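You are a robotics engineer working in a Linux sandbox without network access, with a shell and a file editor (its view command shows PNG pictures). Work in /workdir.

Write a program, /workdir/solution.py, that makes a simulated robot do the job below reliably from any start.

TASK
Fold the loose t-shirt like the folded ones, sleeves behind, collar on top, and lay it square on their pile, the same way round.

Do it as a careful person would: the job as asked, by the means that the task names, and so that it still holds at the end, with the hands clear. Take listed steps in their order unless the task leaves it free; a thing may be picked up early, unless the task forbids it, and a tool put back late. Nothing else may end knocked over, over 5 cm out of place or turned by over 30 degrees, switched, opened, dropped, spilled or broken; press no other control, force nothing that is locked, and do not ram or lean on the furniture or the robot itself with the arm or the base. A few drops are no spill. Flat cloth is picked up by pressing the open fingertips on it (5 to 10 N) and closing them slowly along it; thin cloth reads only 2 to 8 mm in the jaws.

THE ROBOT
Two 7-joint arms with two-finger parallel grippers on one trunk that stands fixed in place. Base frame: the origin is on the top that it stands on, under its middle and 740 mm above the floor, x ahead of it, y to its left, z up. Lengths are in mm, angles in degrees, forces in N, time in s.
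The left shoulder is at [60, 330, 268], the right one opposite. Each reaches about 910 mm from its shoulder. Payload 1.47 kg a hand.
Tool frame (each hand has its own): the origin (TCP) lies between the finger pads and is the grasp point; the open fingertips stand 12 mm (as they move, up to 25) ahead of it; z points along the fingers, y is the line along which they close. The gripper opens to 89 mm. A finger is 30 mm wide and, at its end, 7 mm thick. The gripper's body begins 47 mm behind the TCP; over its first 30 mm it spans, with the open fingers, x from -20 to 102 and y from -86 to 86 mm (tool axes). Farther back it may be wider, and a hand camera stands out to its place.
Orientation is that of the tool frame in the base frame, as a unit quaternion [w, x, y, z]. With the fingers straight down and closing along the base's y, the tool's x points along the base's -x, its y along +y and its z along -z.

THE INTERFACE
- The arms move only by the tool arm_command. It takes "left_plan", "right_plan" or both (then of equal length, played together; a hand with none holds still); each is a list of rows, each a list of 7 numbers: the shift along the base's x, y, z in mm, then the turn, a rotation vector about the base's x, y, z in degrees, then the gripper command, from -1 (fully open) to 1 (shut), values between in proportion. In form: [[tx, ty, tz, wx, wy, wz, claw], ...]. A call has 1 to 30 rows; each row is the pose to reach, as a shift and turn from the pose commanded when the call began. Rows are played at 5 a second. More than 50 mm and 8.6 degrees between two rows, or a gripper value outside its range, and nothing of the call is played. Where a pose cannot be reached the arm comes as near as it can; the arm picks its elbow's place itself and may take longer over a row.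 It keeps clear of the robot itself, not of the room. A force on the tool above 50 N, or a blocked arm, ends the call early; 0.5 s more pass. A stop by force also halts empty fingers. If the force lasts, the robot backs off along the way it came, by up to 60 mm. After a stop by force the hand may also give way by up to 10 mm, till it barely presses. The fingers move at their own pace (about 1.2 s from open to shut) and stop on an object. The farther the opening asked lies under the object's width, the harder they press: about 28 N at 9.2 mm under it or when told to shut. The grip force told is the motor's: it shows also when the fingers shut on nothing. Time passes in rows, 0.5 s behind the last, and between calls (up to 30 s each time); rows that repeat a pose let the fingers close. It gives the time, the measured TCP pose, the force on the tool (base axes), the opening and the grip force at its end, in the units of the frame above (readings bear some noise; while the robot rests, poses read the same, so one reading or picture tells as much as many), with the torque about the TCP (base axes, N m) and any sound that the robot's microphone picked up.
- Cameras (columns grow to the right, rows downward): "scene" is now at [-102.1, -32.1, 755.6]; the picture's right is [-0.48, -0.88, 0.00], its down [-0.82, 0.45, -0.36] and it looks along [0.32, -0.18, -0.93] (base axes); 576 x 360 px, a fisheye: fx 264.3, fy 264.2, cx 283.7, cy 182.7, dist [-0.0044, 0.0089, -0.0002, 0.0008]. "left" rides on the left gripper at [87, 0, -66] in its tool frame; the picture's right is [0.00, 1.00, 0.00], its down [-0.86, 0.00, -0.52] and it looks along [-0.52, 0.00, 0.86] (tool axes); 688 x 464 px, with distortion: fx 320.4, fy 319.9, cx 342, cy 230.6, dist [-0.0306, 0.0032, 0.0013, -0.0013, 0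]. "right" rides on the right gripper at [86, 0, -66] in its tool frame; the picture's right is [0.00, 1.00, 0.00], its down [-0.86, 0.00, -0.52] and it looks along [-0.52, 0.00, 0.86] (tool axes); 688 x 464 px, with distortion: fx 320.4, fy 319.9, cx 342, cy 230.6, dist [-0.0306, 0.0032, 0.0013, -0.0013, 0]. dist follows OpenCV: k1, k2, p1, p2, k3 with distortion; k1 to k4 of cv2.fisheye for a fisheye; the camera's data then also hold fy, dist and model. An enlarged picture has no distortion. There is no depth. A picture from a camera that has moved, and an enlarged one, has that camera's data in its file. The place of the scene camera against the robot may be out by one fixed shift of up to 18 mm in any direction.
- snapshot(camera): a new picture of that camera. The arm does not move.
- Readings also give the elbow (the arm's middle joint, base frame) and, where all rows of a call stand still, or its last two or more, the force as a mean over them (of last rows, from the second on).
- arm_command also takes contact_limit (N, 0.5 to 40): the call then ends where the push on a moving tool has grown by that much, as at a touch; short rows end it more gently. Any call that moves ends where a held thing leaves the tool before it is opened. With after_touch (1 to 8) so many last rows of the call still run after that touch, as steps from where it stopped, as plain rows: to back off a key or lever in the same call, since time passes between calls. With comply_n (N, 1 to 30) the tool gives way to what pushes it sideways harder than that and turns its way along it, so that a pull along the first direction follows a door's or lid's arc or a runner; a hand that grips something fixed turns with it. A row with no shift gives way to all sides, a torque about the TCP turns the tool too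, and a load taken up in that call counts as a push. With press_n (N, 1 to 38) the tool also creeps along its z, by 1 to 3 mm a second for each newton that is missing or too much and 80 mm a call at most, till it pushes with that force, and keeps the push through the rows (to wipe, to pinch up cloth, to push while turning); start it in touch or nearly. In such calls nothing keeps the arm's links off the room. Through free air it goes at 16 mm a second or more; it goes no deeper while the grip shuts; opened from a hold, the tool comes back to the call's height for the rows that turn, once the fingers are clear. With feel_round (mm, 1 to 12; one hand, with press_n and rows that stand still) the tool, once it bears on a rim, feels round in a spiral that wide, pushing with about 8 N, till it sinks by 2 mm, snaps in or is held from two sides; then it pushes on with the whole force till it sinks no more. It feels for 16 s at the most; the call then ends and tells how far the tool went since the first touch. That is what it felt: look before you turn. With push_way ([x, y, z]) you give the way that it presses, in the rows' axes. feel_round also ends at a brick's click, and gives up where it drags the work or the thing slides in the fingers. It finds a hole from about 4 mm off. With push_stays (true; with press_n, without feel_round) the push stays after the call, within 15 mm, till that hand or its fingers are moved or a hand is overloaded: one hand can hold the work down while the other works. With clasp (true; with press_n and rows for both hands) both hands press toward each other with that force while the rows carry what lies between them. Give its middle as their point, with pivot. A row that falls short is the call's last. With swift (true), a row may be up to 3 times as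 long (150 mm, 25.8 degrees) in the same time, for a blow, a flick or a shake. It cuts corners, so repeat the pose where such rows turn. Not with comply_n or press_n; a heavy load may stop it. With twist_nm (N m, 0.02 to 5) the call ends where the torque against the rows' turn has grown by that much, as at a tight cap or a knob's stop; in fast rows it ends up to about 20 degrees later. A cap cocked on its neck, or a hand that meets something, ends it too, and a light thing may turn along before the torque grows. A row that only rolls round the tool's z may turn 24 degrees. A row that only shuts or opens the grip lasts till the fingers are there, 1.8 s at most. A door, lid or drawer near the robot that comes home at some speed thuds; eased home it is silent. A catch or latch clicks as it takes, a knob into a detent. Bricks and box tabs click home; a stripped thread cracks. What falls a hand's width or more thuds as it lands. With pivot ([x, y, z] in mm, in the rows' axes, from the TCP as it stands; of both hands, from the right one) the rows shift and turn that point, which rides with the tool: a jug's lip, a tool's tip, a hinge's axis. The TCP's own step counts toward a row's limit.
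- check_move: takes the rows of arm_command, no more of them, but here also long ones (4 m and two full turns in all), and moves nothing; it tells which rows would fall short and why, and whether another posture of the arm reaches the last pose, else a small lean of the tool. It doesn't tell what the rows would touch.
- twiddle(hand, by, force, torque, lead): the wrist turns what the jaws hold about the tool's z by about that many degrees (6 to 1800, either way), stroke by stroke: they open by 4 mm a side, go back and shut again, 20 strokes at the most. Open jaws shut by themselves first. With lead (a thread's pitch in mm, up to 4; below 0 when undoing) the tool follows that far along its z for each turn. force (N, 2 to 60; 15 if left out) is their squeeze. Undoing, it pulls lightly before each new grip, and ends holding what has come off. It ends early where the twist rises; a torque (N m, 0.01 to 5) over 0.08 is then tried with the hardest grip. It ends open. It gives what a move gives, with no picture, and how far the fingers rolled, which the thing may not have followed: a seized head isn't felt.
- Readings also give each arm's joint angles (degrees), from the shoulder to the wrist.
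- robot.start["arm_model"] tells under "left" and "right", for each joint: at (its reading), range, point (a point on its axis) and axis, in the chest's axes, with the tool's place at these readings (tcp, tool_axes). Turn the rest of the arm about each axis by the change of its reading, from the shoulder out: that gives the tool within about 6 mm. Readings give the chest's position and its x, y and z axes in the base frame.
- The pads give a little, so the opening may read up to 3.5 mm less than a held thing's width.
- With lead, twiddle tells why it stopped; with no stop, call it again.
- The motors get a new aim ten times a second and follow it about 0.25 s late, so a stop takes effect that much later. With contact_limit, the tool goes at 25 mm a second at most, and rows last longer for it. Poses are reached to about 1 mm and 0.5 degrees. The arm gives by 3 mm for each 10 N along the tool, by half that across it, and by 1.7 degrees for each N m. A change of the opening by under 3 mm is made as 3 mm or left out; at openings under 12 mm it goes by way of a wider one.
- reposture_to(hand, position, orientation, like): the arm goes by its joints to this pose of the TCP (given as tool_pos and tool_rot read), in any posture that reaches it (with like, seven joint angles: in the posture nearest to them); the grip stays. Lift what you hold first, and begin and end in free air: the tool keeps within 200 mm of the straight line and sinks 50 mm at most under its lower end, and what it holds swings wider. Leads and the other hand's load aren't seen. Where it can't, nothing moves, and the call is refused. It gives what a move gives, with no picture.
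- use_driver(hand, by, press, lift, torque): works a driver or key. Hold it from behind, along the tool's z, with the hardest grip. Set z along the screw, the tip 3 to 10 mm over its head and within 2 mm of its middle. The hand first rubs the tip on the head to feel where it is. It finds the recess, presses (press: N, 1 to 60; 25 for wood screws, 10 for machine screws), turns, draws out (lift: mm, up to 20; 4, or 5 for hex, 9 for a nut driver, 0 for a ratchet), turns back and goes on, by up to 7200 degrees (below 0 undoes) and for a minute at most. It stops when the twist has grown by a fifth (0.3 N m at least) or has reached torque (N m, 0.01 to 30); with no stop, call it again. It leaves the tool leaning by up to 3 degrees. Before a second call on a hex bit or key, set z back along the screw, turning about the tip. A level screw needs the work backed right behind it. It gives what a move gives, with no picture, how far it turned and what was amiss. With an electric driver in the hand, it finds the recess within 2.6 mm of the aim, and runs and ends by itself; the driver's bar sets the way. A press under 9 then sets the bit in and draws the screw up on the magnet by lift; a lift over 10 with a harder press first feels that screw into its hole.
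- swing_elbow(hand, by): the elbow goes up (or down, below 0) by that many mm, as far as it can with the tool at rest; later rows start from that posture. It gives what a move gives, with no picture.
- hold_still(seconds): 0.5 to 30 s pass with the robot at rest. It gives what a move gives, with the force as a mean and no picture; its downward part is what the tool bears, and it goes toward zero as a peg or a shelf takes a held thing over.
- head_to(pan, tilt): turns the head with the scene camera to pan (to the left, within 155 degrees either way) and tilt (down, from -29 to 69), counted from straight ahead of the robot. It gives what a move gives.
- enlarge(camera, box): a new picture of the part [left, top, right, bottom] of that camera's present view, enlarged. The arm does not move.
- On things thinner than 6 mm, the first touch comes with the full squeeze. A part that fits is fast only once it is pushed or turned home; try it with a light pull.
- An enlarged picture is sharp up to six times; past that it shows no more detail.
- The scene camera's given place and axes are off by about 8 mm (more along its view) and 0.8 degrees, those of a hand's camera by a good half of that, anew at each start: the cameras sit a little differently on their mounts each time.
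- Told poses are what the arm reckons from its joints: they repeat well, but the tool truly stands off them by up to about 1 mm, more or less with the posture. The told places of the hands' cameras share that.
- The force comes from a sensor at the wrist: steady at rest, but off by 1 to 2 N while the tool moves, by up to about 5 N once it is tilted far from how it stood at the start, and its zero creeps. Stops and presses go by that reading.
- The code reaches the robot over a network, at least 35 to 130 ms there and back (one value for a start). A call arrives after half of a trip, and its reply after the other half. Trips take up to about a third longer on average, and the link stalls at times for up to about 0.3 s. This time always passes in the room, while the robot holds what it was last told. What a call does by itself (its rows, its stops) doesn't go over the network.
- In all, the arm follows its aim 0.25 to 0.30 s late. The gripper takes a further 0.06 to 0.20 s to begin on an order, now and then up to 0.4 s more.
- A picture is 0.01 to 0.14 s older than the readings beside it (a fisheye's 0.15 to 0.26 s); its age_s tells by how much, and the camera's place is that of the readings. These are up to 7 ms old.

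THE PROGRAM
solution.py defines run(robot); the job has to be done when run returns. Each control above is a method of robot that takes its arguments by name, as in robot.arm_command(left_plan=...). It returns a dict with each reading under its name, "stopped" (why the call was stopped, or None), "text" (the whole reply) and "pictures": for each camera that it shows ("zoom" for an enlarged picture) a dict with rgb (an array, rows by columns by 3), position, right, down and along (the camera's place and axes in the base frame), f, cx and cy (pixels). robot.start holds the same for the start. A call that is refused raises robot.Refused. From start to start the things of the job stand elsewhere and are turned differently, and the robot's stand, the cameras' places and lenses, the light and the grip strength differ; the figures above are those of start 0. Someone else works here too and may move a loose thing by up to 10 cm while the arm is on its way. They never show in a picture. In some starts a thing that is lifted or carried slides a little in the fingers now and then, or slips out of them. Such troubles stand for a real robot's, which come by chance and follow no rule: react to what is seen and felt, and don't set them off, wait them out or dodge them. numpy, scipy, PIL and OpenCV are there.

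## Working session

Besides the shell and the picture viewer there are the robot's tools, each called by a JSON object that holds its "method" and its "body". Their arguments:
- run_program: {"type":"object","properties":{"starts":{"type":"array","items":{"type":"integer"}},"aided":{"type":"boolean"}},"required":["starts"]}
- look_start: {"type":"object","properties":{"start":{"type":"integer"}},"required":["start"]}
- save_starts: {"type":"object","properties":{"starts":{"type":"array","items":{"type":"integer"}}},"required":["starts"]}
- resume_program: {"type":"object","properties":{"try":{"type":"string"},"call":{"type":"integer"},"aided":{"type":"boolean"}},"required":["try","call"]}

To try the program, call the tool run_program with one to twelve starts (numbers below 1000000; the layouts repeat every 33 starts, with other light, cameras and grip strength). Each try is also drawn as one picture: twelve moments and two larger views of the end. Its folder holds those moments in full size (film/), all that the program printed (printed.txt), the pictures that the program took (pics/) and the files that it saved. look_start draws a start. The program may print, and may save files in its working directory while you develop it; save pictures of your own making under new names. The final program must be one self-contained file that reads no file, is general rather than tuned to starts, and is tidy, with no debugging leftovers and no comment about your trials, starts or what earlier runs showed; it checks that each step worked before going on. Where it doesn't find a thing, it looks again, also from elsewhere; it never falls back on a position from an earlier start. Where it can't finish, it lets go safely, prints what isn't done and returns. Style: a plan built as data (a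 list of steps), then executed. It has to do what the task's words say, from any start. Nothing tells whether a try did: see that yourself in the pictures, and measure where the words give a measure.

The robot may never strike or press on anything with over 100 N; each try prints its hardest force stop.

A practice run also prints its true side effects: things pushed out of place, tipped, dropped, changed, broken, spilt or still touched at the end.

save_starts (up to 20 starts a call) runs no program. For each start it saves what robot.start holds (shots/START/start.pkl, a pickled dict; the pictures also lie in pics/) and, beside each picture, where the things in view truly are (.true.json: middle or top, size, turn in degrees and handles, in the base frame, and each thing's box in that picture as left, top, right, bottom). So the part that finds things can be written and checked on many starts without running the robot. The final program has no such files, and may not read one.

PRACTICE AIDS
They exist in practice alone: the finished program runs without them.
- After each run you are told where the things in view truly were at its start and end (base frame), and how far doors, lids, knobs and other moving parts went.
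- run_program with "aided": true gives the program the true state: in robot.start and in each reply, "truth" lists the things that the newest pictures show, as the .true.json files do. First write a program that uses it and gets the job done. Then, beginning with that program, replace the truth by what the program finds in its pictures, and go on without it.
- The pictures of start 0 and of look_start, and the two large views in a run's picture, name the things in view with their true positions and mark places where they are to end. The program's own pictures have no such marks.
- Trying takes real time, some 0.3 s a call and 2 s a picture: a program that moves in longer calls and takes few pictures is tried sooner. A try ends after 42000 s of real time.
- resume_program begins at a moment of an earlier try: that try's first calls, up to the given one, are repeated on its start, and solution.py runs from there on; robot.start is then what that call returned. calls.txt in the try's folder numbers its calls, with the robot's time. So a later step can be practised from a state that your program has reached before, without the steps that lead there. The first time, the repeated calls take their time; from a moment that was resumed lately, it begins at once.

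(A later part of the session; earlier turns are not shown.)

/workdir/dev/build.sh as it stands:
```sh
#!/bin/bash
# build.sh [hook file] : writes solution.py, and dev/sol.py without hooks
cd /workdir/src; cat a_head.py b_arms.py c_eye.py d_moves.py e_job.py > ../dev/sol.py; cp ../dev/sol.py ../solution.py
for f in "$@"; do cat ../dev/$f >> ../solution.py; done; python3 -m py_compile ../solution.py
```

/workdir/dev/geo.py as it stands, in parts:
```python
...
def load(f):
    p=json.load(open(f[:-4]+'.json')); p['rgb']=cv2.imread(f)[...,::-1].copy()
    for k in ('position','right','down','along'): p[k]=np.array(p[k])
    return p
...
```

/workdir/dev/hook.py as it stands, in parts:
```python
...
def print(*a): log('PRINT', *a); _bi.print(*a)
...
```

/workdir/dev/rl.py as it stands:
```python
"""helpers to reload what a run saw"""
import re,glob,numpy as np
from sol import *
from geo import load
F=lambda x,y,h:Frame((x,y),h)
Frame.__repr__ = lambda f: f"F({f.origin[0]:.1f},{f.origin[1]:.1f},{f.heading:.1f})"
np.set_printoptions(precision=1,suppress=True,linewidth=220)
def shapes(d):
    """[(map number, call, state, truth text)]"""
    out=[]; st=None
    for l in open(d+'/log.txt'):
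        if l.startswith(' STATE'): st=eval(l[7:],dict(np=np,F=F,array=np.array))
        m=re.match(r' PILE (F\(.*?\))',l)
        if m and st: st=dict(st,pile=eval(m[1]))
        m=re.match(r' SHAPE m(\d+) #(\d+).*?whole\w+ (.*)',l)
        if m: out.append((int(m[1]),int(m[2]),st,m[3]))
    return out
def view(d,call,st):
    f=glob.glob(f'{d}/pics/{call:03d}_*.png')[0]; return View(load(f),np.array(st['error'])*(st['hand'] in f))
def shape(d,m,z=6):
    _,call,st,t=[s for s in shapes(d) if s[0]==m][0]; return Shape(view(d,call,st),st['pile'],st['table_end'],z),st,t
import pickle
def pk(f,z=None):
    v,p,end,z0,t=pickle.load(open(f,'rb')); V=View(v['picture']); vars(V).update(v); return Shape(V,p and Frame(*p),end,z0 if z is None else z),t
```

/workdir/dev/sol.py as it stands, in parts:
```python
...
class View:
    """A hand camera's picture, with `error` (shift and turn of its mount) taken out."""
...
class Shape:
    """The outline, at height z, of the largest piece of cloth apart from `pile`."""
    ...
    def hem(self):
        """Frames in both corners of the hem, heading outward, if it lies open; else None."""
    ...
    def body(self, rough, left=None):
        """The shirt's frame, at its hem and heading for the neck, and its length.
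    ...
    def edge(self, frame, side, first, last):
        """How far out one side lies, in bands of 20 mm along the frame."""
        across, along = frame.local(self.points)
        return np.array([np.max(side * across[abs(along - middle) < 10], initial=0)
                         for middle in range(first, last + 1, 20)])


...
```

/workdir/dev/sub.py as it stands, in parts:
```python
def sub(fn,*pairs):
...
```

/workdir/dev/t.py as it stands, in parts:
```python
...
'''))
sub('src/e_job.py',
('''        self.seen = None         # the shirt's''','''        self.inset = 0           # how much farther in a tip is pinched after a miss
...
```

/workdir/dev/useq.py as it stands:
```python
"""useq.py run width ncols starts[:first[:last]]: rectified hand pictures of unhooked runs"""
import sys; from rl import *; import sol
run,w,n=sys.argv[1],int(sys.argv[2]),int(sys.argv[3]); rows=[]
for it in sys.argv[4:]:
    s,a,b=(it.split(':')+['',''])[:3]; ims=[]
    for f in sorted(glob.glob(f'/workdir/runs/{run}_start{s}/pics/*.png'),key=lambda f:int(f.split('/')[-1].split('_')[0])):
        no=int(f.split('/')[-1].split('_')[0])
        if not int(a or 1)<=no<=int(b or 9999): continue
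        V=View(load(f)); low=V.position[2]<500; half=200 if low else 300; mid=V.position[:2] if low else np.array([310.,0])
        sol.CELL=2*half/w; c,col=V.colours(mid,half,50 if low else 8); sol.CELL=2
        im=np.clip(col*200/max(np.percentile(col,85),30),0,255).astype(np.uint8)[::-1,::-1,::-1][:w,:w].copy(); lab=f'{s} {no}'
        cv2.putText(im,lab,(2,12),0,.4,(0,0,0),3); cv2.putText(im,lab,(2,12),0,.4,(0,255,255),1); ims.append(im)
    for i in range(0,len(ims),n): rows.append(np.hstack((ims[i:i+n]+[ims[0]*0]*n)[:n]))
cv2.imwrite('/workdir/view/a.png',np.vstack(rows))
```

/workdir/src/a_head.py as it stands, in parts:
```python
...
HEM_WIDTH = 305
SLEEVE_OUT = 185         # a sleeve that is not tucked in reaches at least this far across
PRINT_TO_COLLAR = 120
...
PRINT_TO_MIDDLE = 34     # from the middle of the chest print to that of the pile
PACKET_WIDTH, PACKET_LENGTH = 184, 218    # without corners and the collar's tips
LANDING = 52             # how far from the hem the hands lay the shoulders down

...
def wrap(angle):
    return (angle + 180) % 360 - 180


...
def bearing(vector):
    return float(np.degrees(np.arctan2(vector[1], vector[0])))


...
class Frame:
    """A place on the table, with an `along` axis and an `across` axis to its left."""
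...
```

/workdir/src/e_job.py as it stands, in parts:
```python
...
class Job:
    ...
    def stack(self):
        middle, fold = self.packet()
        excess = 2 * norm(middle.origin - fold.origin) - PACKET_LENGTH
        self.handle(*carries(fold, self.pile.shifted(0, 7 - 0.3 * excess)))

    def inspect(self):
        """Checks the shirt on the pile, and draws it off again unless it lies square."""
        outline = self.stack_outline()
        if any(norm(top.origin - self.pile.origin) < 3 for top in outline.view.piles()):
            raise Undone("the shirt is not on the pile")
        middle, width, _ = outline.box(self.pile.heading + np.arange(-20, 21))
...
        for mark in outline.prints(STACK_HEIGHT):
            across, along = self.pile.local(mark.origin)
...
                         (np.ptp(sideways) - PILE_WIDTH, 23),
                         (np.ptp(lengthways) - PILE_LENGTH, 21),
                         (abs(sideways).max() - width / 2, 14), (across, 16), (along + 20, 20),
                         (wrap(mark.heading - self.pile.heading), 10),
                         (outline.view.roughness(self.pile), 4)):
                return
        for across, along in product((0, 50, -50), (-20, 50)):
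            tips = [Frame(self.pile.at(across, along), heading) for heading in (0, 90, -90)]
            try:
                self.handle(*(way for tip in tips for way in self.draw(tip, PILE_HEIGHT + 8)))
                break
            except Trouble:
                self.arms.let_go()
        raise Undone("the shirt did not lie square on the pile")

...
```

View /workdir/view/b.png

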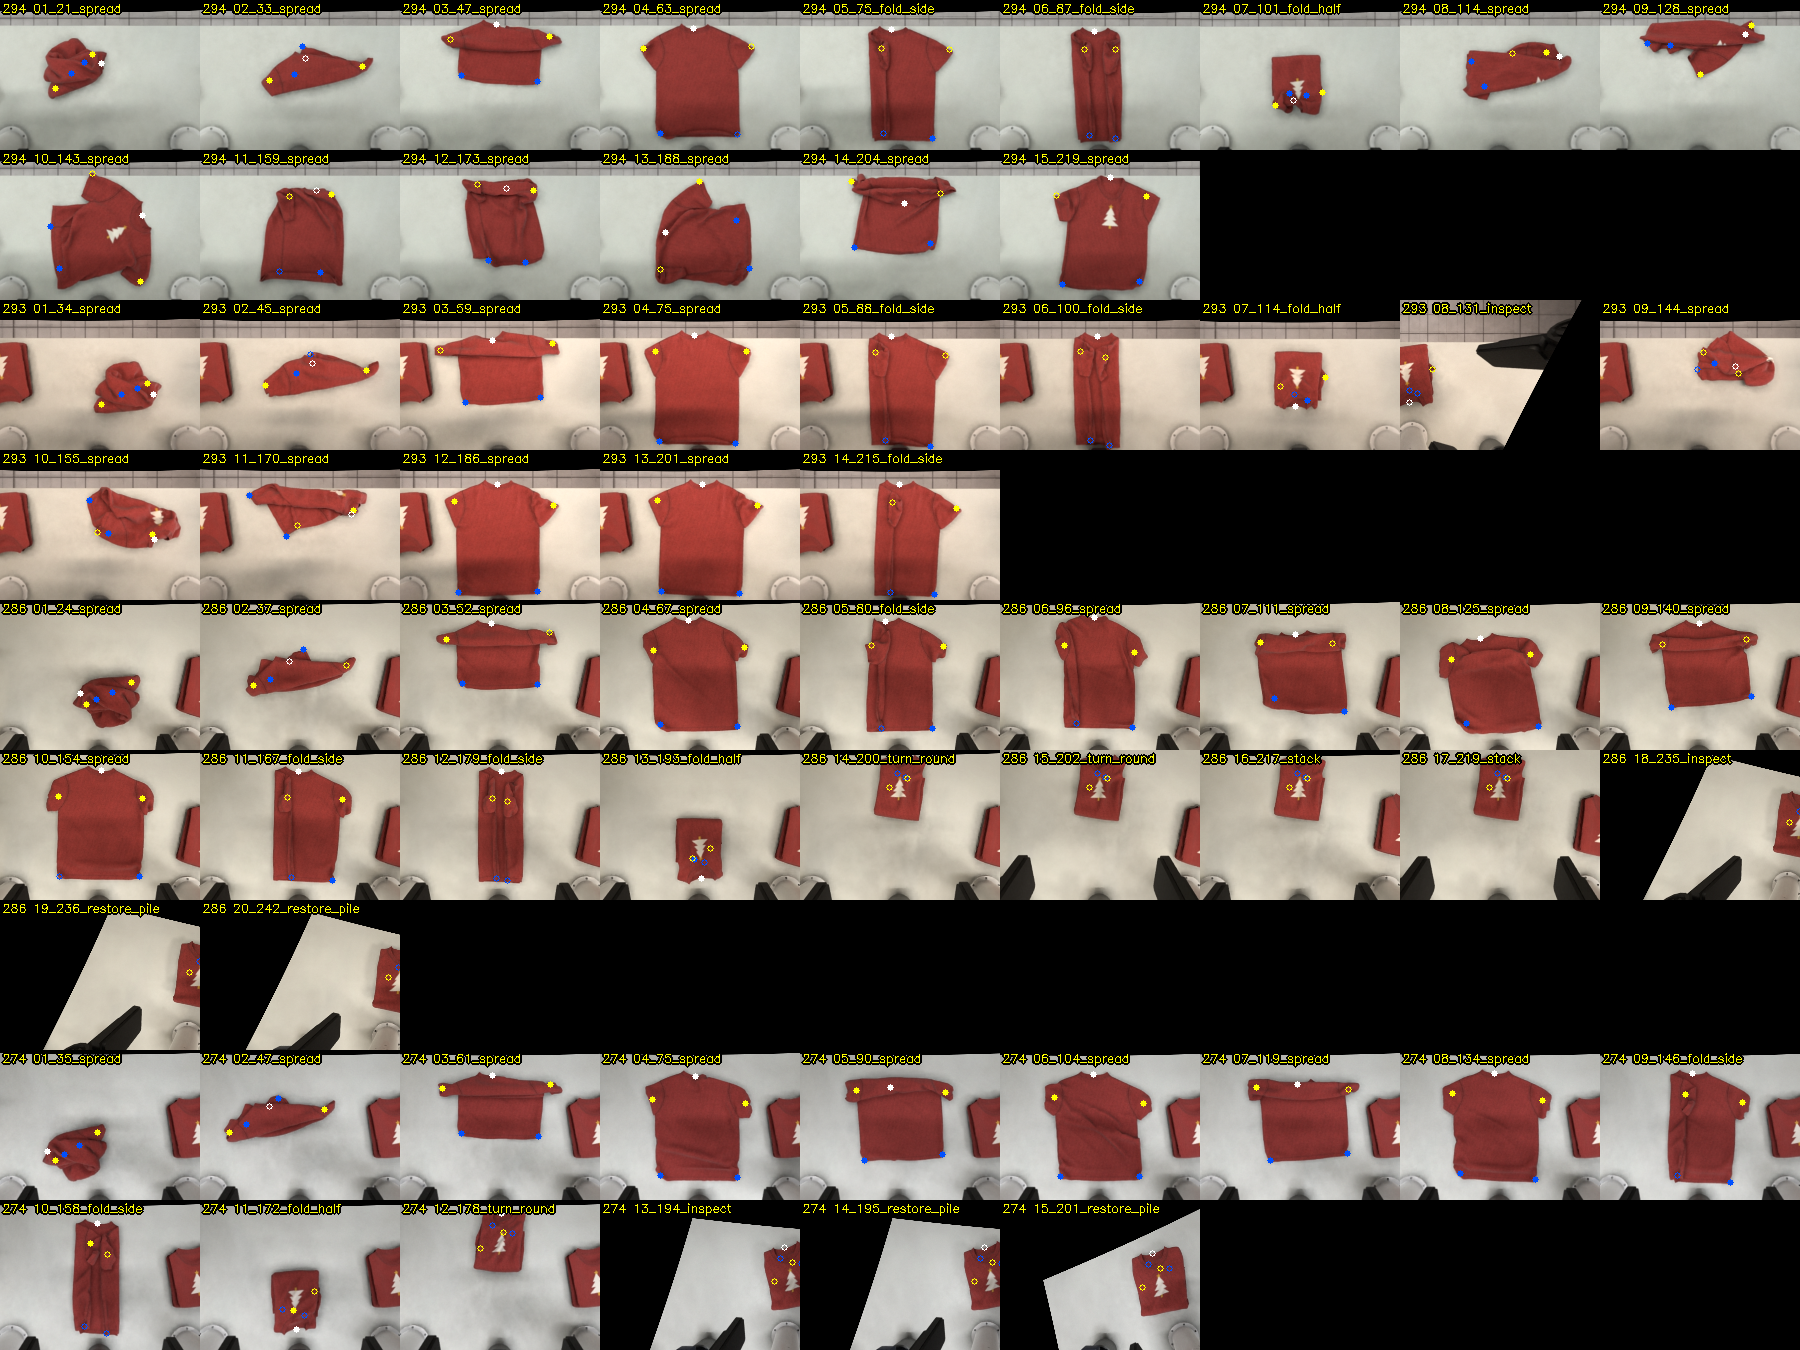

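View /workdir/view/a.png

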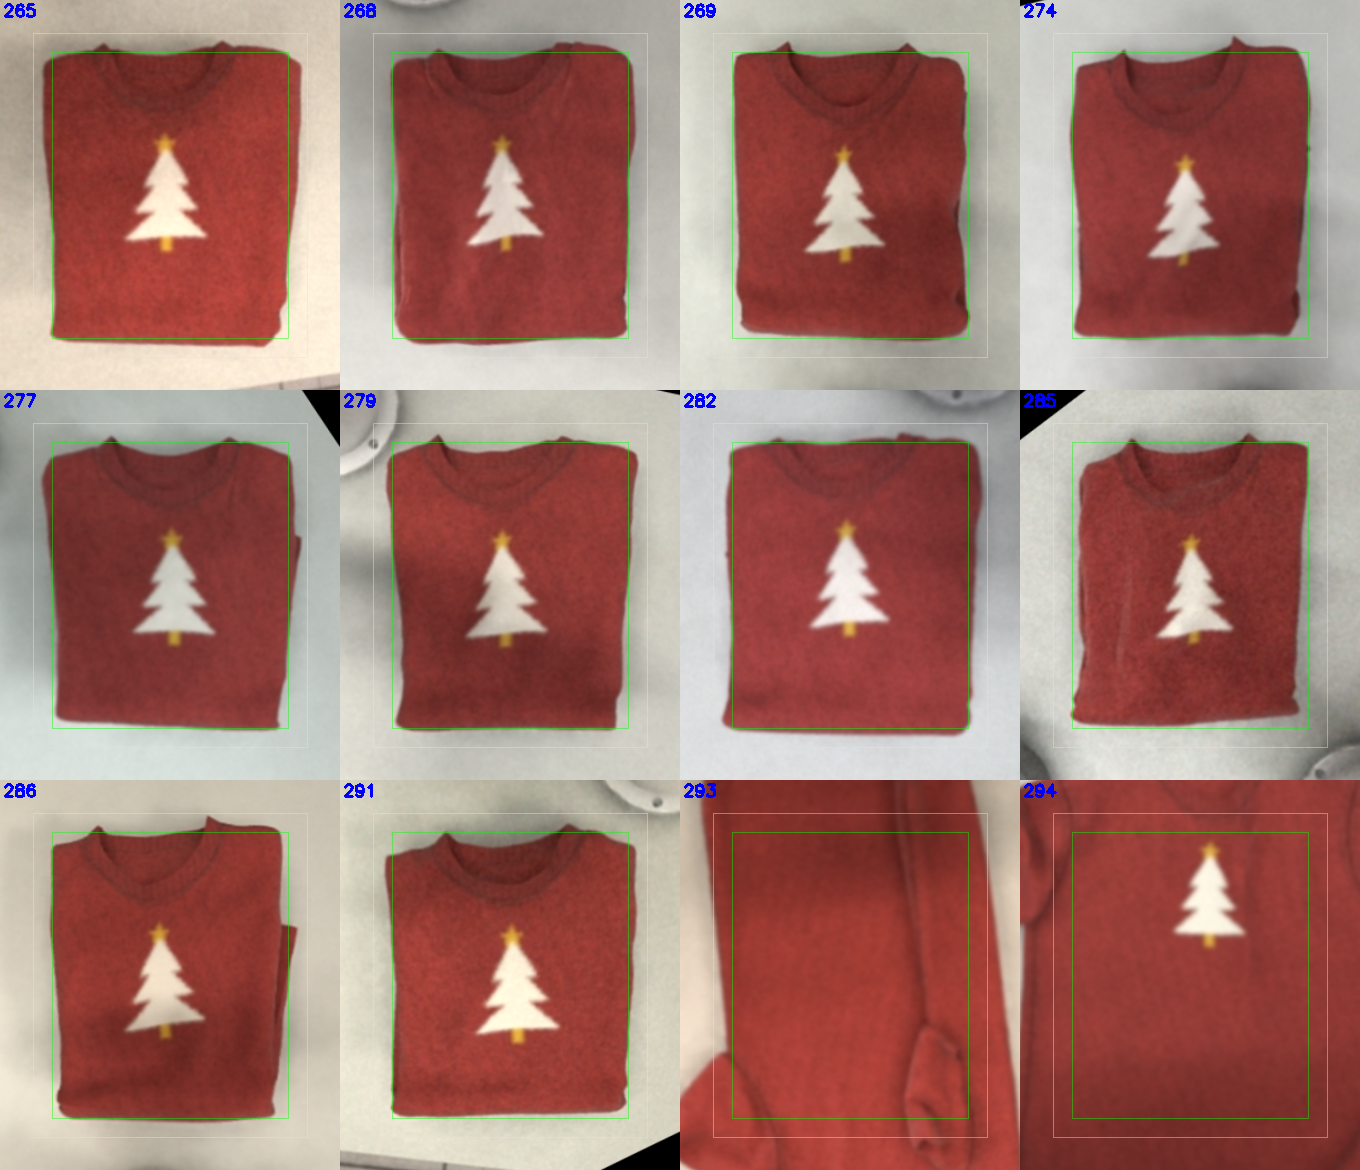

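```bash
cd /workdir/dev; python3 - <<'E'
from rl import *
def show(tag,S):
    B,l=S.body(Frame((80,0),0)); print(tag,'area',len(S.points)*4//1000,'len %.0f head %.0f'%(l,B.heading),'300-400',[round(S.edge(B,s,300,400).max()) for s in (1,-1)],'240-400',[round(S.edge(B,s,240,400).max()) for s in (1,-1)],'min',[round(S.edge(B,s,40,340).min()) for s in (1,-1)],'at shoulder',[round(S.edge(B,s,round(l)-90,round(l)-90)[0]) for s in (1,-1)],'hem',S.hem() and round(wrap(2*(bearing(S.hem()[0].origin-S.hem()[1].origin)-B.heading-90))/2))
for r,s,ms in (('028',274,(4,6,8)),('028',286,(4,10)),('028',269,(4,)),('028',285,(4,)),('026',228,(25,28,33)),('026',207,(5,17)),('026',226,(5,20)),('026',203,(4,)),('028',293,(4,12,13))):
    for m in ms: show(f'{s}:{m}',pk(f'/workdir/runs/{r}_start{s}/m{m:02d}.pkl')[0])
for n in (247,280,402,543,575): show(f'261#{n}',Shape(View(load(f'/workdir/runs/027_start261/pics/{n}_left.png')),None,504,6))
E
python3 useq.py 027 190 10 238:28:200 239:38:170
```

```text
274:4 area 129 len 409 head 3 300-400 [183, 211] 240-400 [183, 215] min [151, 155] at shoulder [178, 204] hem -7
274:6 area 129 len 411 head 4 300-400 [194, 207] 240-400 [195, 208] min [155, 149] at shoulder [191, 194] hem -5
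274:8 area 133 len 417 head 0 300-400 [200, 212] 240-400 [200, 212] min [153, 155] at shoulder [200, 210] hem -5
286:4 area 135 len 431 head -3 300-400 [212, 188] 240-400 [212, 188] min [157, 143] at shoulder [212, 185] hem 2
286:10 area 138 len 426 head -1 300-400 [201, 202] 240-400 [202, 202] min [159, 159] at shoulder [193, 197] hem 1
269:4 area 137 len 431 head 1 300-400 [187, 211] 240-400 [187, 215] min [156, 158] at shoulder [186, 186] hem -3
285:4 area 138 len 436 head 0 300-400 [196, 210] 240-400 [196, 210] min [156, 158] at shoulder [196, 180] hem -3
228:25 area 118 len 415 head -1 300-400 [142, 176] 240-400 [144, 176] min [137, 150] at shoulder [140, 170] hem 2
228:28 area 123 len 426 head -1 300-400 [171, 153] 240-400 [171, 153] min [155, 136] at shoulder [169, 149] hem -1
228:33 area 120 len 420 head -2 300-400 [171, 166] 240-400 [171, 166] min [148, 140] at shoulder [168, 166] hem 1
207:5 area 136 len 435 head -1 300-400 [205, 191] 240-400 [205, 191] min [153, 159] at shoulder [205, 191] hem -1
207:17 area 133 len 435 head 0 300-400 [169, 203] 240-400 [169, 203] min [151, 156] at shoulder [163, 201] hem -3
226:5 area 130 len 428 head -1 300-400 [172, 202] 240-400 [172, 202] min [148, 154] at shoulder [172, 198] hem -1
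226:20 area 125 len 430 head 0 300-400 [197, 175] 240-400 [197, 175] min [135, 139] at shoulder [197, 173] hem 3
203:4 area 136 len 427 head 2 300-400 [191, 208] 240-400 [191, 212] min [157, 158] at shoulder [191, 193] hem -4
293:4 area 136 len 432 head 1 300-400 [192, 210] 240-400 [192, 210] min [153, 158] at shoulder [192, 210] hem -4
293:12 area 138 len 436 head 0 300-400 [202, 230] 240-400 [202, 230] min [155, 153] at shoulder [200, 230] hem 2
293:13 area 139 len 439 head -2 300-400 [206, 228] 240-400 [206, 228] min [157, 157] at shoulder [206, 228] hem -1
261#247 area 126 len 400 head -3 300-400 [176, 235] 240-400 [176, 235] min [155, 157] at shoulder [173, 214] hem 0
261#280 area 134 len 419 head -5 300-400 [223, 201] 240-400 [223, 201] min [153, 134] at shoulder [223, 195] hem 5
261#402 area 135 len 421 head -2 300-400 [220, 212] 240-400 [220, 212] min [153, 156] at shoulder [220, 212] hem 0
261#543 area 128 len 402 head 1 300-400 [207, 206] 240-400 [207, 206] min [155, 154] at shoulder [207, 199] hem 3
261#575 area 137 len 429 head 2 300-400 [204, 214] 240-400 [204, 214] min [155, 158] at shoulder [204, 214] hem -1
```

View /workdir/view/a.png

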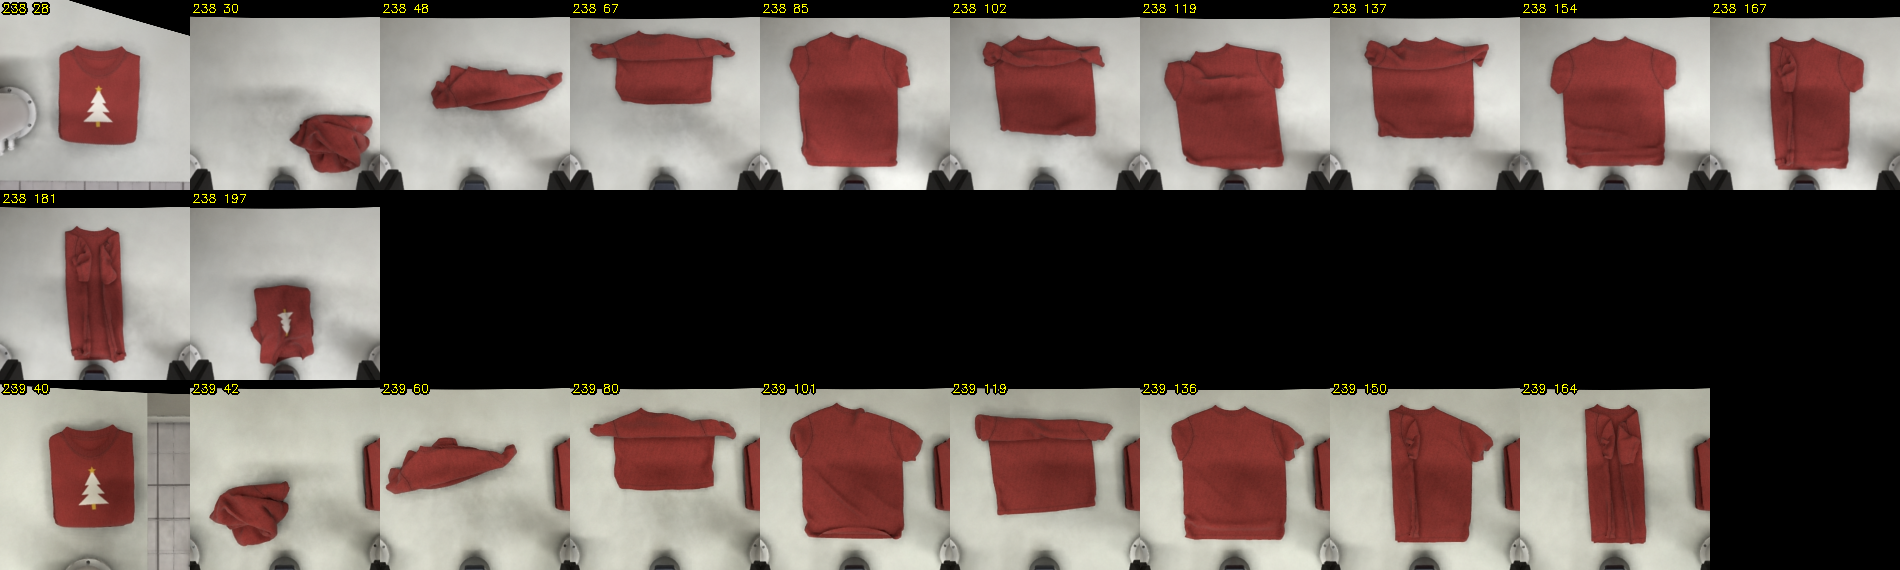

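```bash
cd /workdir/dev; python3 - <<'E'
from sub import sub
sub('src/a_head.py',("SLEEVE_OUT = 185","SLEEVE_OUT = 181"),("184, 218 ","184, 220 "),("LANDING = 52","LANDING = 60"))
sub('src/e_job.py',("7 - 0.3 * excess","6 - 0.4 * excess"),("(along + 20, 20)","(along + 17, 20)"))
E
for s in 265 268 269 279 285 291; do echo $s $(grep -a " SHAPE" ../runs/028_start$s/log.txt | sed 's/.*, //'); done; python3 - <<'E'
import cv2,numpy as np
ims=[cv2.imread(f'/workdir/runs/028_start{s}/film.png')[600:] for s in (265,269,285,291)]
cv2.imwrite('/workdir/view/a.png',np.vstack(ims))
E
```

```text
265 73.0) 43.0) 44.0) 26.0) 34.0) 34.0) 37.0) 76.0)
268 73.0) 45.0) 48.0) 31.0) 35.0) 35.0) 44.0) 44.0) 78.0) 78.0) 78.0)
269 73.0) 46.0) 33.0) 37.0) 40.0) 40.0) 41.0) 39.0) 39.0) 81.0) 81.0) 82.0)
279 73.0) 60.0) 38.0) 29.0) 33.0) 34.0) 40.0) 40.0) 77.0) 77.0) 77.0) 77.0)
285 73.0) 48.0) 40.0) 33.0) 35.0) 35.0) 37.0) 35.0) 35.0) 82.0) 82.0) 82.0) 82.0)
291 73.0) 49.0) 39.0) 28.0) 36.0) 37.0) 40.0) 79.0) 79.0) 79.0) 79.0)
```

View /workdir/view/a.png

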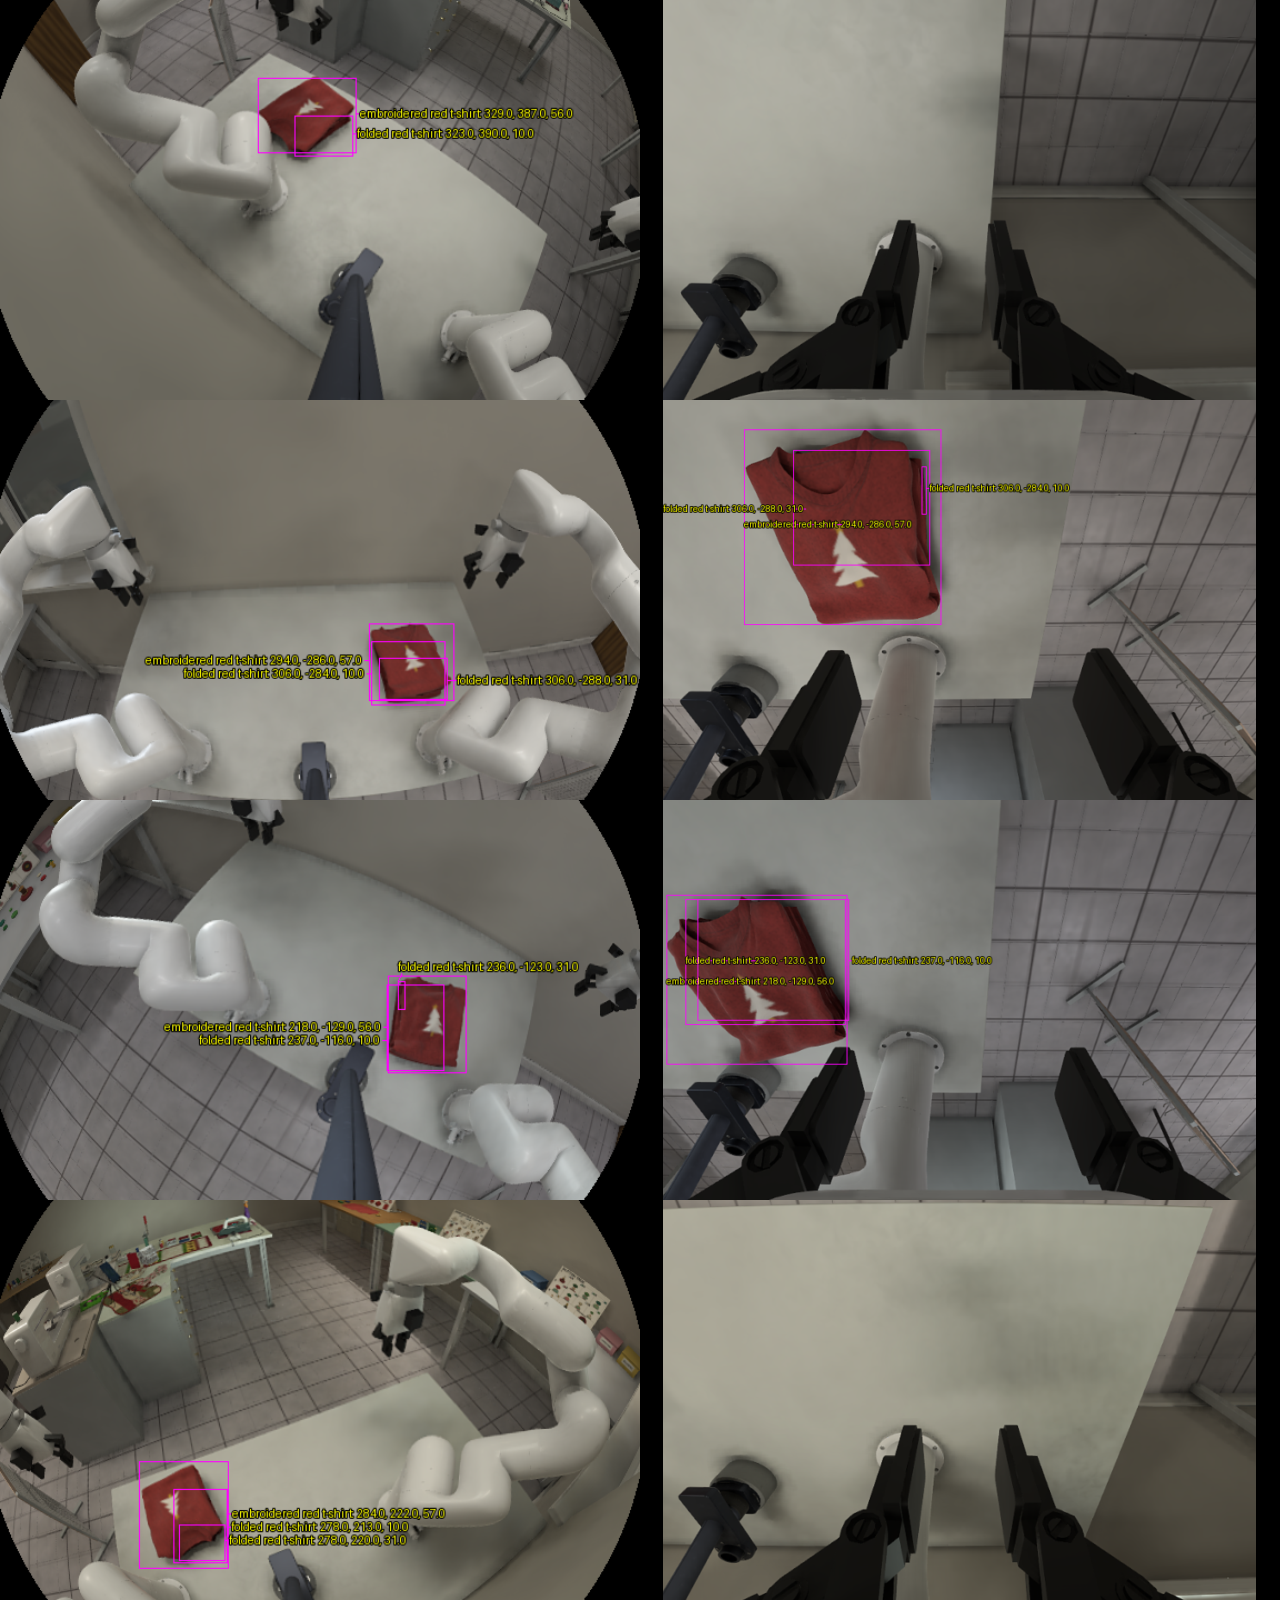

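```bash
cd /workdir/dev; bash build.sh; cd ..; awk 'length>100{print FNR": "length}' solution.py; sed -n 20,45p solution.py; grep -n -A26 "def inspect" solution.py; grep -c "development" solution.py; cp solution.py dev/solution029.py; cp -r src dev/src029
```

```text
# The robot.
SIDE = {"left": 1, "right": -1}
OTHER = {"left": "right", "right": "left"}
BASE = {hand: np.array([60.0, 330.0 * side]) for hand, side in SIDE.items()}
OPEN = 89                # widest opening of the fingers
TIP = 25                 # nearly shut fingertips stand this far ahead of the TCP
HOVER = 130              # fingertip height at which work on the table begins and ends
REAR = -150              # no link goes farther back than the head's mast does

# The shirt, flat: (across, along) from the middle of its hem.
SHIRT_LENGTH = 428
HEM_WIDTH = 305
SLEEVE_OUT = 181         # a sleeve that is not tucked in reaches at least this far across
PRINT_TO_COLLAR = 120
SITE_HALF_WIDTH = 245    # the room that it takes to each side
# The shirt, folded.
PILE_WIDTH, PILE_LENGTH, PILE_HEIGHT = 189, 229, 42
STACK_HEIGHT = 58        # of the pile with this shirt on it
PRINT_TO_MIDDLE = 34     # from the middle of the chest print to that of the pile
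PACKET_WIDTH, PACKET_LENGTH = 184, 220    # without corners and the collar's tips
LANDING = 60             # how far from the hem the hands lay the shoulders down


class Trouble(Exception):
    """A move could not be made, or did not have its effect."""
1305:    def inspect(self):
1306-        """Checks the shirt on the pile, and draws it off again unless it lies square."""
1307-        outline = self.stack_outline()
1308-        if any(norm(top.origin - self.pile.origin) < 3 for top in outline.view.piles()):
1309-            raise Undone("the shirt is not on the pile")
1310-        middle, width, _ = outline.box(self.pile.heading + np.arange(-20, 21))
1311-        sideways, lengthways = middle.local(outline.points)
1312-        for mark in outline.prints(STACK_HEIGHT):
1313-            across, along = self.pile.local(mark.origin)
1314-            if self.neat((pile_distance(self.pile, outline.points).max(), 21),
1315-                         (np.ptp(sideways) - PILE_WIDTH, 23),
1316-                         (np.ptp(lengthways) - PILE_LENGTH, 21),
1317-                         (abs(sideways).max() - width / 2, 14), (across, 16), (along + 17, 20),
1318-                         (wrap(mark.heading - self.pile.heading), 10),
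1319-                         (outline.view.roughness(self.pile), 4)):
1320-                return
1321-        for across, along in product((0, 50, -50), (-20, 50)):
1322-            tips = [Frame(self.pile.at(across, along), heading) for heading in (0, 90, -90)]
1323-            try:
1324-                self.handle(*(way for tip in tips for way in self.draw(tip, PILE_HEIGHT + 8)))
1325-                break
1326-            except Trouble:
1327-                self.arms.let_go()
1328-        raise Undone("the shirt did not lie square on the pile")
1329-
1330-    def restore_pile(self):
1331-        """Pushes the pile back until it is seen to stand where it stood."""
0
```

{"method": "run_program", "body": {"starts": [300,303,306,308,313,314,316,317,321,304,320,327]}}

```text
start 300: the program ran to its end; ended at 308 s after 145 calls; force stops 0; side effects: none; picture: runs/029_start300/film.png
truly, at the start (base frame, mm): embroidered red t-shirt middle [315.0, -132.0, 26.0], its own corners (two of the hem, then the upper outer ends) [[296.0, -128.0, 1.0], [337.0, -180.0, 1.0], [364.0, -213.0, 5.0], [240.0, -68.0, 1.0]], the middle of its top edge [330.0, -246.0, 1.0], 24% lying open; folded red t-shirt middle [198.0, 157.0, 31.0], turned 99.0 degrees; folded red t-shirt middle [198.0, 148.0, 10.0], turned 96.0 degrees
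truly, at the end (base frame, mm): embroidered red t-shirt middle [219.0, 167.0, 56.0], its own corners (two of the hem, then the upper outer ends) [[160.0, 149.0, 52.0], [191.0, 169.0, 56.0], [150.0, 212.0, 46.0], [197.0, 108.0, 60.0]], the middle of its top edge [100.0, 150.0, 43.0], 29% lying open; folded red t-shirt middle [206.0, 169.0, 31.0], turned 97.0 degrees; folded red t-shirt middle [206.0, 162.0, 10.0], turned 96.0 degrees
The shirt is folded and lies on the pile.

start 303: the program ran to its end; ended at 302 s after 146 calls; force stops 0; side effects: none; picture: runs/029_start303/film.png
truly, at the start (base frame, mm): embroidered red t-shirt middle [303.0, -178.0, 26.0], its own corners (two of the hem, then the upper outer ends) [[289.0, -165.0, 1.0], [297.0, -232.0, 1.0], [302.0, -273.0, 5.0], [273.0, -84.0, 1.0]], the middle of its top edge [256.0, -283.0, 1.0], 24% lying open; folded red t-shirt middle [190.0, 120.0, 31.0], turned 90.0 degrees; folded red t-shirt middle [191.0, 118.0, 10.0], turned 87.0 degrees
truly, at the end (base frame, mm): embroidered red t-shirt middle [212.0, 120.0, 56.0], its own corners (two of the hem, then the upper outer ends) [[139.0, 117.0, 54.0], [146.0, 145.0, 46.0], [142.0, 182.0, 50.0], [182.0, 48.0, 56.0]], the middle of its top edge [101.0, 110.0, 43.0], 29% lying open; folded red t-shirt middle [202.0, 125.0, 31.0], turned 91.0 degrees
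The shirt is folded and lies on the pile.

start 306: the program ran to its end; ended at 344 s after 150 calls; force stops 0; side effects: none; picture: runs/029_start306/film.png
truly, at the start (base frame, mm): embroidered red t-shirt middle [182.0, 151.0, 26.0], its own corners (two of the hem, then the upper outer ends) [[163.0, 155.0, 1.0], [204.0, 102.0, 1.0], [230.0, 69.0, 5.0], [107.0, 216.0, 1.0]], the middle of its top edge [196.0, 37.0, 1.0], 24% lying open; folded red t-shirt middle [166.0, 545.0, 31.0], turned 67.0 degrees; folded red t-shirt middle [168.0, 537.0, 10.0], turned 65.0 degrees
truly, at the end (base frame, mm): embroidered red t-shirt middle [190.0, 548.0, 56.0], its own corners (two of the hem, then the upper outer ends) [[119.0, 531.0, 61.0], [141.0, 591.0, 49.0], [124.0, 596.0, 45.0], [118.0, 498.0, 54.0]], the middle of its top edge [79.0, 567.0, 44.0], 30% lying open
The shirt is folded and lies on the pile.

start 308: the program ran to its end; ended at 310 s after 145 calls; force stops 0; side effects: none; picture: runs/029_start308/film.png
truly, at the start (base frame, mm): embroidered red t-shirt middle [168.0, -120.0, 26.0], its own corners (two of the hem, then the upper outer ends) [[149.0, -116.0, 1.0], [191.0, -168.0, 1.0], [217.0, -201.0, 5.0], [92.0, -56.0, 1.0]], the middle of its top edge [184.0, -234.0, 1.0], 24% lying open; folded red t-shirt middle [271.0, 268.0, 31.0], turned 103.0 degrees; folded red t-shirt middle [272.0, 259.0, 10.0], turned 101.0 degrees
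truly, at the end (base frame, mm): embroidered red t-shirt middle [290.0, 287.0, 56.0], its own corners (two of the hem, then the upper outer ends) [[241.0, 264.0, 56.0], [227.0, 282.0, 51.0], [211.0, 322.0, 49.0], [282.0, 222.0, 57.0]], the middle of its top edge [180.0, 267.0, 44.0], 28% lying open; folded red t-shirt middle [282.0, 280.0, 31.0], turned 98.0 degrees; folded red t-shirt middle [282.0, 273.0, 10.0], turned 96.0 degrees
The shirt is folded and lies on the pile.

start 313: the program ran to its end; ended at 1136 s after 473 calls; force stops 0; side effects: none; picture: runs/029_start313/film.png
truly, at the start (base frame, mm): embroidered red t-shirt middle [217.0, 62.0, 26.0], its own corners (two of the hem, then the upper outer ends) [[198.0, 63.0, 1.0], [248.0, 18.0, 1.0], [280.0, -9.0, 5.0], [132.0, 112.0, 1.0]], the middle of its top edge [252.0, -47.0, 1.0], 24% lying open; folded red t-shirt middle [321.0, 382.0, 31.0], turned 94.0 degrees; folded red t-shirt middle [320.0, 377.0, 10.0], turned 91.0 degrees
truly, at the end (base frame, mm): embroidered red t-shirt middle [328.0, 382.0, 56.0], its own corners (two of the hem, then the upper outer ends) [[274.0, 375.0, 55.0], [245.0, 397.0, 50.0], [260.0, 462.0, 50.0], [304.0, 346.0, 50.0]], the middle of its top edge [213.0, 357.0, 44.0], 28% lying open; folded red t-shirt middle [320.0, 377.0, 10.0], turned 91.0 degrees
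Setback while trying to check that it lies square: the shirt did not lie square on the pile.
Setback while trying to check that it lies square: the shirt did not lie square on the pile.
The shirt is folded and lies on the pile.

start 314: the program ran to its end; ended at 289 s after 138 calls; force stops 0; side effects: none; picture: runs/029_start314/film.png
truly, at the start (base frame, mm): embroidered red t-shirt middle [239.0, -104.0, 26.0], its own corners (two of the hem, then the upper outer ends) [[220.0, -106.0, 1.0], [274.0, -144.0, 1.0], [309.0, -168.0, 5.0], [148.0, -64.0, 1.0]], the middle of its top edge [286.0, -209.0, 1.0], 24% lying open; folded red t-shirt middle [318.0, 222.0, 31.0], turned 71.0 degrees; folded red t-shirt middle [320.0, 216.0, 10.0], turned 68.0 degrees
truly, at the end (base frame, mm): embroidered red t-shirt middle [320.0, 231.0, 57.0], its own corners (two of the hem, then the upper outer ends) [[270.0, 241.0, 66.0], [272.0, 250.0, 59.0], [265.0, 287.0, 59.0], [280.0, 168.0, 42.0]], the middle of its top edge [203.0, 230.0, 43.0], 30% lying open; folded red t-shirt middle [309.0, 232.0, 31.0], turned 85.0 degrees; folded red t-shirt middle [311.0, 233.0, 10.0], turned 84.0 degrees
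The shirt is folded and lies on the pile.

start 316: the program ran to its end; ended at 317 s after 142 calls; force stops 0; side effects: none; picture: runs/029_start316/film.png
truly, at the start (base frame, mm): embroidered red t-shirt middle [249.0, 126.0, 26.0], its own corners (two of the hem, then the upper outer ends) [[236.0, 139.0, 1.0], [243.0, 73.0, 1.0], [248.0, 31.0, 5.0], [219.0, 220.0, 1.0]], the middle of its top edge [202.0, 21.0, 1.0], 24% lying open; folded red t-shirt middle [252.0, 482.0, 31.0], turned 85.0 degrees; folded red t-shirt middle [254.0, 484.0, 10.0], turned 82.0 degrees
truly, at the end (base frame, mm): embroidered red t-shirt middle [277.0, 471.0, 55.0], its own corners (two of the hem, then the upper outer ends) [[221.0, 468.0, 61.0], [235.0, 501.0, 49.0], [236.0, 527.0, 57.0], [245.0, 377.0, 43.0]], the middle of its top edge [160.0, 466.0, 43.0], 29% lying open; folded red t-shirt middle [266.0, 475.0, 31.0], turned 86.0 degrees; folded red t-shirt middle [267.0, 476.0, 10.0], turned 83.0 degrees
The shirt is folded and lies on the pile.

start 317: the program ran to its end; ended at 1640 s after 696 calls; force stops 0; side effects: none; picture: runs/029_start317/film.png
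truly, at the start (base frame, mm): embroidered red t-shirt middle [241.0, 128.0, 26.0], its own corners (two of the hem, then the upper outer ends) [[224.0, 136.0, 1.0], [255.0, 77.0, 1.0], [276.0, 40.0, 5.0], [179.0, 205.0, 1.0]], the middle of its top edge [237.0, 14.0, 1.0], 24% lying open; folded red t-shirt middle [212.0, 513.0, 31.0], turned 77.0 degrees; folded red t-shirt middle [213.0, 512.0, 10.0], turned 74.0 degrees
truly, at the end (base frame, mm): embroidered red t-shirt middle [231.0, 503.0, 56.0], its own corners (two of the hem, then the upper outer ends) [[188.0, 497.0, 50.0], [184.0, 533.0, 61.0], [169.0, 590.0, 42.0], [168.0, 479.0, 46.0]], the middle of its top edge [110.0, 512.0, 43.0], 29% lying open
Setback while trying to fold the shoulders to the hem: the folded shirt does not match the pile.
Setback while trying to check that it lies square: the shirt did not lie square on the pile.
Setback while trying to fold the right side in: the side is not folded straight.
The shirt is folded and lies on the pile.

start 321: the program ran to its end; ended at 307 s after 138 calls; force stops 0; side effects: none; picture: runs/029_start321/film.png
truly, at the start (base frame, mm): embroidered red t-shirt middle [303.0, 35.0, 26.0], its own corners (two of the hem, then the upper outer ends) [[286.0, 44.0, 1.0], [312.0, -18.0, 1.0], [329.0, -56.0, 5.0], [248.0, 117.0, 1.0]], the middle of its top edge [288.0, -79.0, 1.0], 24% lying open; folded red t-shirt middle [300.0, 341.0, 31.0], turned 68.0 degrees; folded red t-shirt middle [302.0, 333.0, 10.0], turned 65.0 degrees
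truly, at the end (base frame, mm): embroidered red t-shirt middle [327.0, 349.0, 56.0], its own corners (two of the hem, then the upper outer ends) [[264.0, 336.0, 60.0], [289.0, 397.0, 49.0], [290.0, 444.0, 53.0], [272.0, 264.0, 35.0]], the middle of its top edge [209.0, 366.0, 43.0], 30% lying open; folded red t-shirt middle [315.0, 351.0, 31.0], turned 79.0 degrees; folded red t-shirt middle [317.0, 352.0, 10.0], turned 76.0 degrees
The shirt is folded and lies on the pile.

start 304: the program ran to its end; ended at 386 s after 168 calls; force stops 0; side effects: none; picture: runs/029_start304/film.png
truly, at the start (base frame, mm): embroidered red t-shirt middle [167.0, -159.0, 26.0], its own corners (two of the hem, then the upper outer ends) [[183.0, -170.0, 1.0], [164.0, -106.0, 1.0], [151.0, -66.0, 5.0], [213.0, -247.0, 1.0]], the middle of its top edge [195.0, -48.0, 1.0], 24% lying open; folded red t-shirt middle [106.0, -542.0, 31.0], turned -91.0 degrees; folded red t-shirt middle [104.0, -540.0, 10.0], turned -94.0 degrees
truly, at the end (base frame, mm): embroidered red t-shirt middle [106.0, -547.0, 58.0], its own corners (two of the hem, then the upper outer ends) [[168.0, -538.0, 53.0], [165.0, -555.0, 44.0], [179.0, -571.0, 43.0], [123.0, -479.0, 51.0]], the middle of its top edge [214.0, -533.0, 43.0], 26% lying open; folded red t-shirt middle [123.0, -548.0, 31.0], turned -89.0 degrees; folded red t-shirt middle [126.0, -545.0, 10.0], turned -91.0 degrees
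The shirt is folded and lies on the pile.

start 320: the program ran to its end; ended at 388 s after 219 calls; force stops 0; side effects: tee pile was pushed out of place; picture: runs/029_start320/film.png
truly, at the start (base frame, mm): embroidered red t-shirt middle [177.0, 97.0, 26.0], its own corners (two of the hem, then the upper outer ends) [[192.0, 86.0, 1.0], [175.0, 150.0, 1.0], [163.0, 191.0, 5.0], [221.0, 8.0, 1.0]], the middle of its top edge [206.0, 207.0, 1.0], 24% lying open; folded red t-shirt middle [220.0, -143.0, 31.0], turned -74.0 degrees; folded red t-shirt middle [218.0, -135.0, 10.0], turned -77.0 degrees
truly, at the end (base frame, mm): embroidered red t-shirt middle [297.0, -351.0, 55.0], its own corners (two of the hem, then the upper outer ends) [[372.0, -318.0, 51.0], [369.0, -362.0, 51.0], [354.0, -348.0, 47.0], [317.0, -261.0, 53.0]], the middle of its top edge [409.0, -341.0, 43.0], 29% lying open
Setback while trying to check that it lies square: the shirt is not on the pile.
Setback while trying to spread the shirt out face down: the loose shirt is not to be seen.
Setback while trying to check that it lies square: the shirt is not on the pile.
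Setback while trying to spread the shirt out face down: the loose shirt is not to be seen.
Setback while trying to check that it lies square: the shirt is not on the pile.
Setback while trying to spread the shirt out face down: the loose shirt is not to be seen.
Setback while trying to check that it lies square: the shirt is not on the pile.
Setback while trying to spread the shirt out face down: the loose shirt is not to be seen.
Setback while trying to check that it lies square: the shirt is not on the pile.
Setback while trying to spread the shirt out face down: the loose shirt is not to be seen.
Setback while trying to check that it lies square: the shirt is not on the pile.
Setback while trying to spread the shirt out face down: the loose shirt is not to be seen.
Not done: check that it lies square; put the pile back; take the hands away.

start 327: the program ran to its end; ended at 691 s after 296 calls; force stops 0; side effects: none; picture: runs/029_start327/film.png
truly, at the start (base frame, mm): embroidered red t-shirt middle [338.0, 103.0, 26.0], its own corners (two of the hem, then the upper outer ends) [[320.0, 106.0, 1.0], [362.0, 55.0, 1.0], [390.0, 23.0, 5.0], [262.0, 165.0, 1.0]], the middle of its top edge [357.0, -11.0, 1.0], 24% lying open; folded red t-shirt middle [281.0, 512.0, 31.0], turned 124.0 degrees; folded red t-shirt middle [286.0, 514.0, 10.0], turned 121.0 degrees
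truly, at the end (base frame, mm): embroidered red t-shirt middle [280.0, 509.0, 56.0], its own corners (two of the hem, then the upper outer ends) [[220.0, 485.0, 56.0], [200.0, 509.0, 51.0], [206.0, 549.0, 51.0], [298.0, 420.0, 41.0]], the middle of its top edge [184.0, 464.0, 51.0], 28% lying open; folded red t-shirt middle [273.0, 505.0, 31.0], turned 109.0 degrees; folded red t-shirt middle [275.0, 499.0, 10.0], turned 107.0 degrees
Setback while trying to check that it lies square: the shirt did not lie square on the pile.
The shirt is folded and lies on the pile.
```

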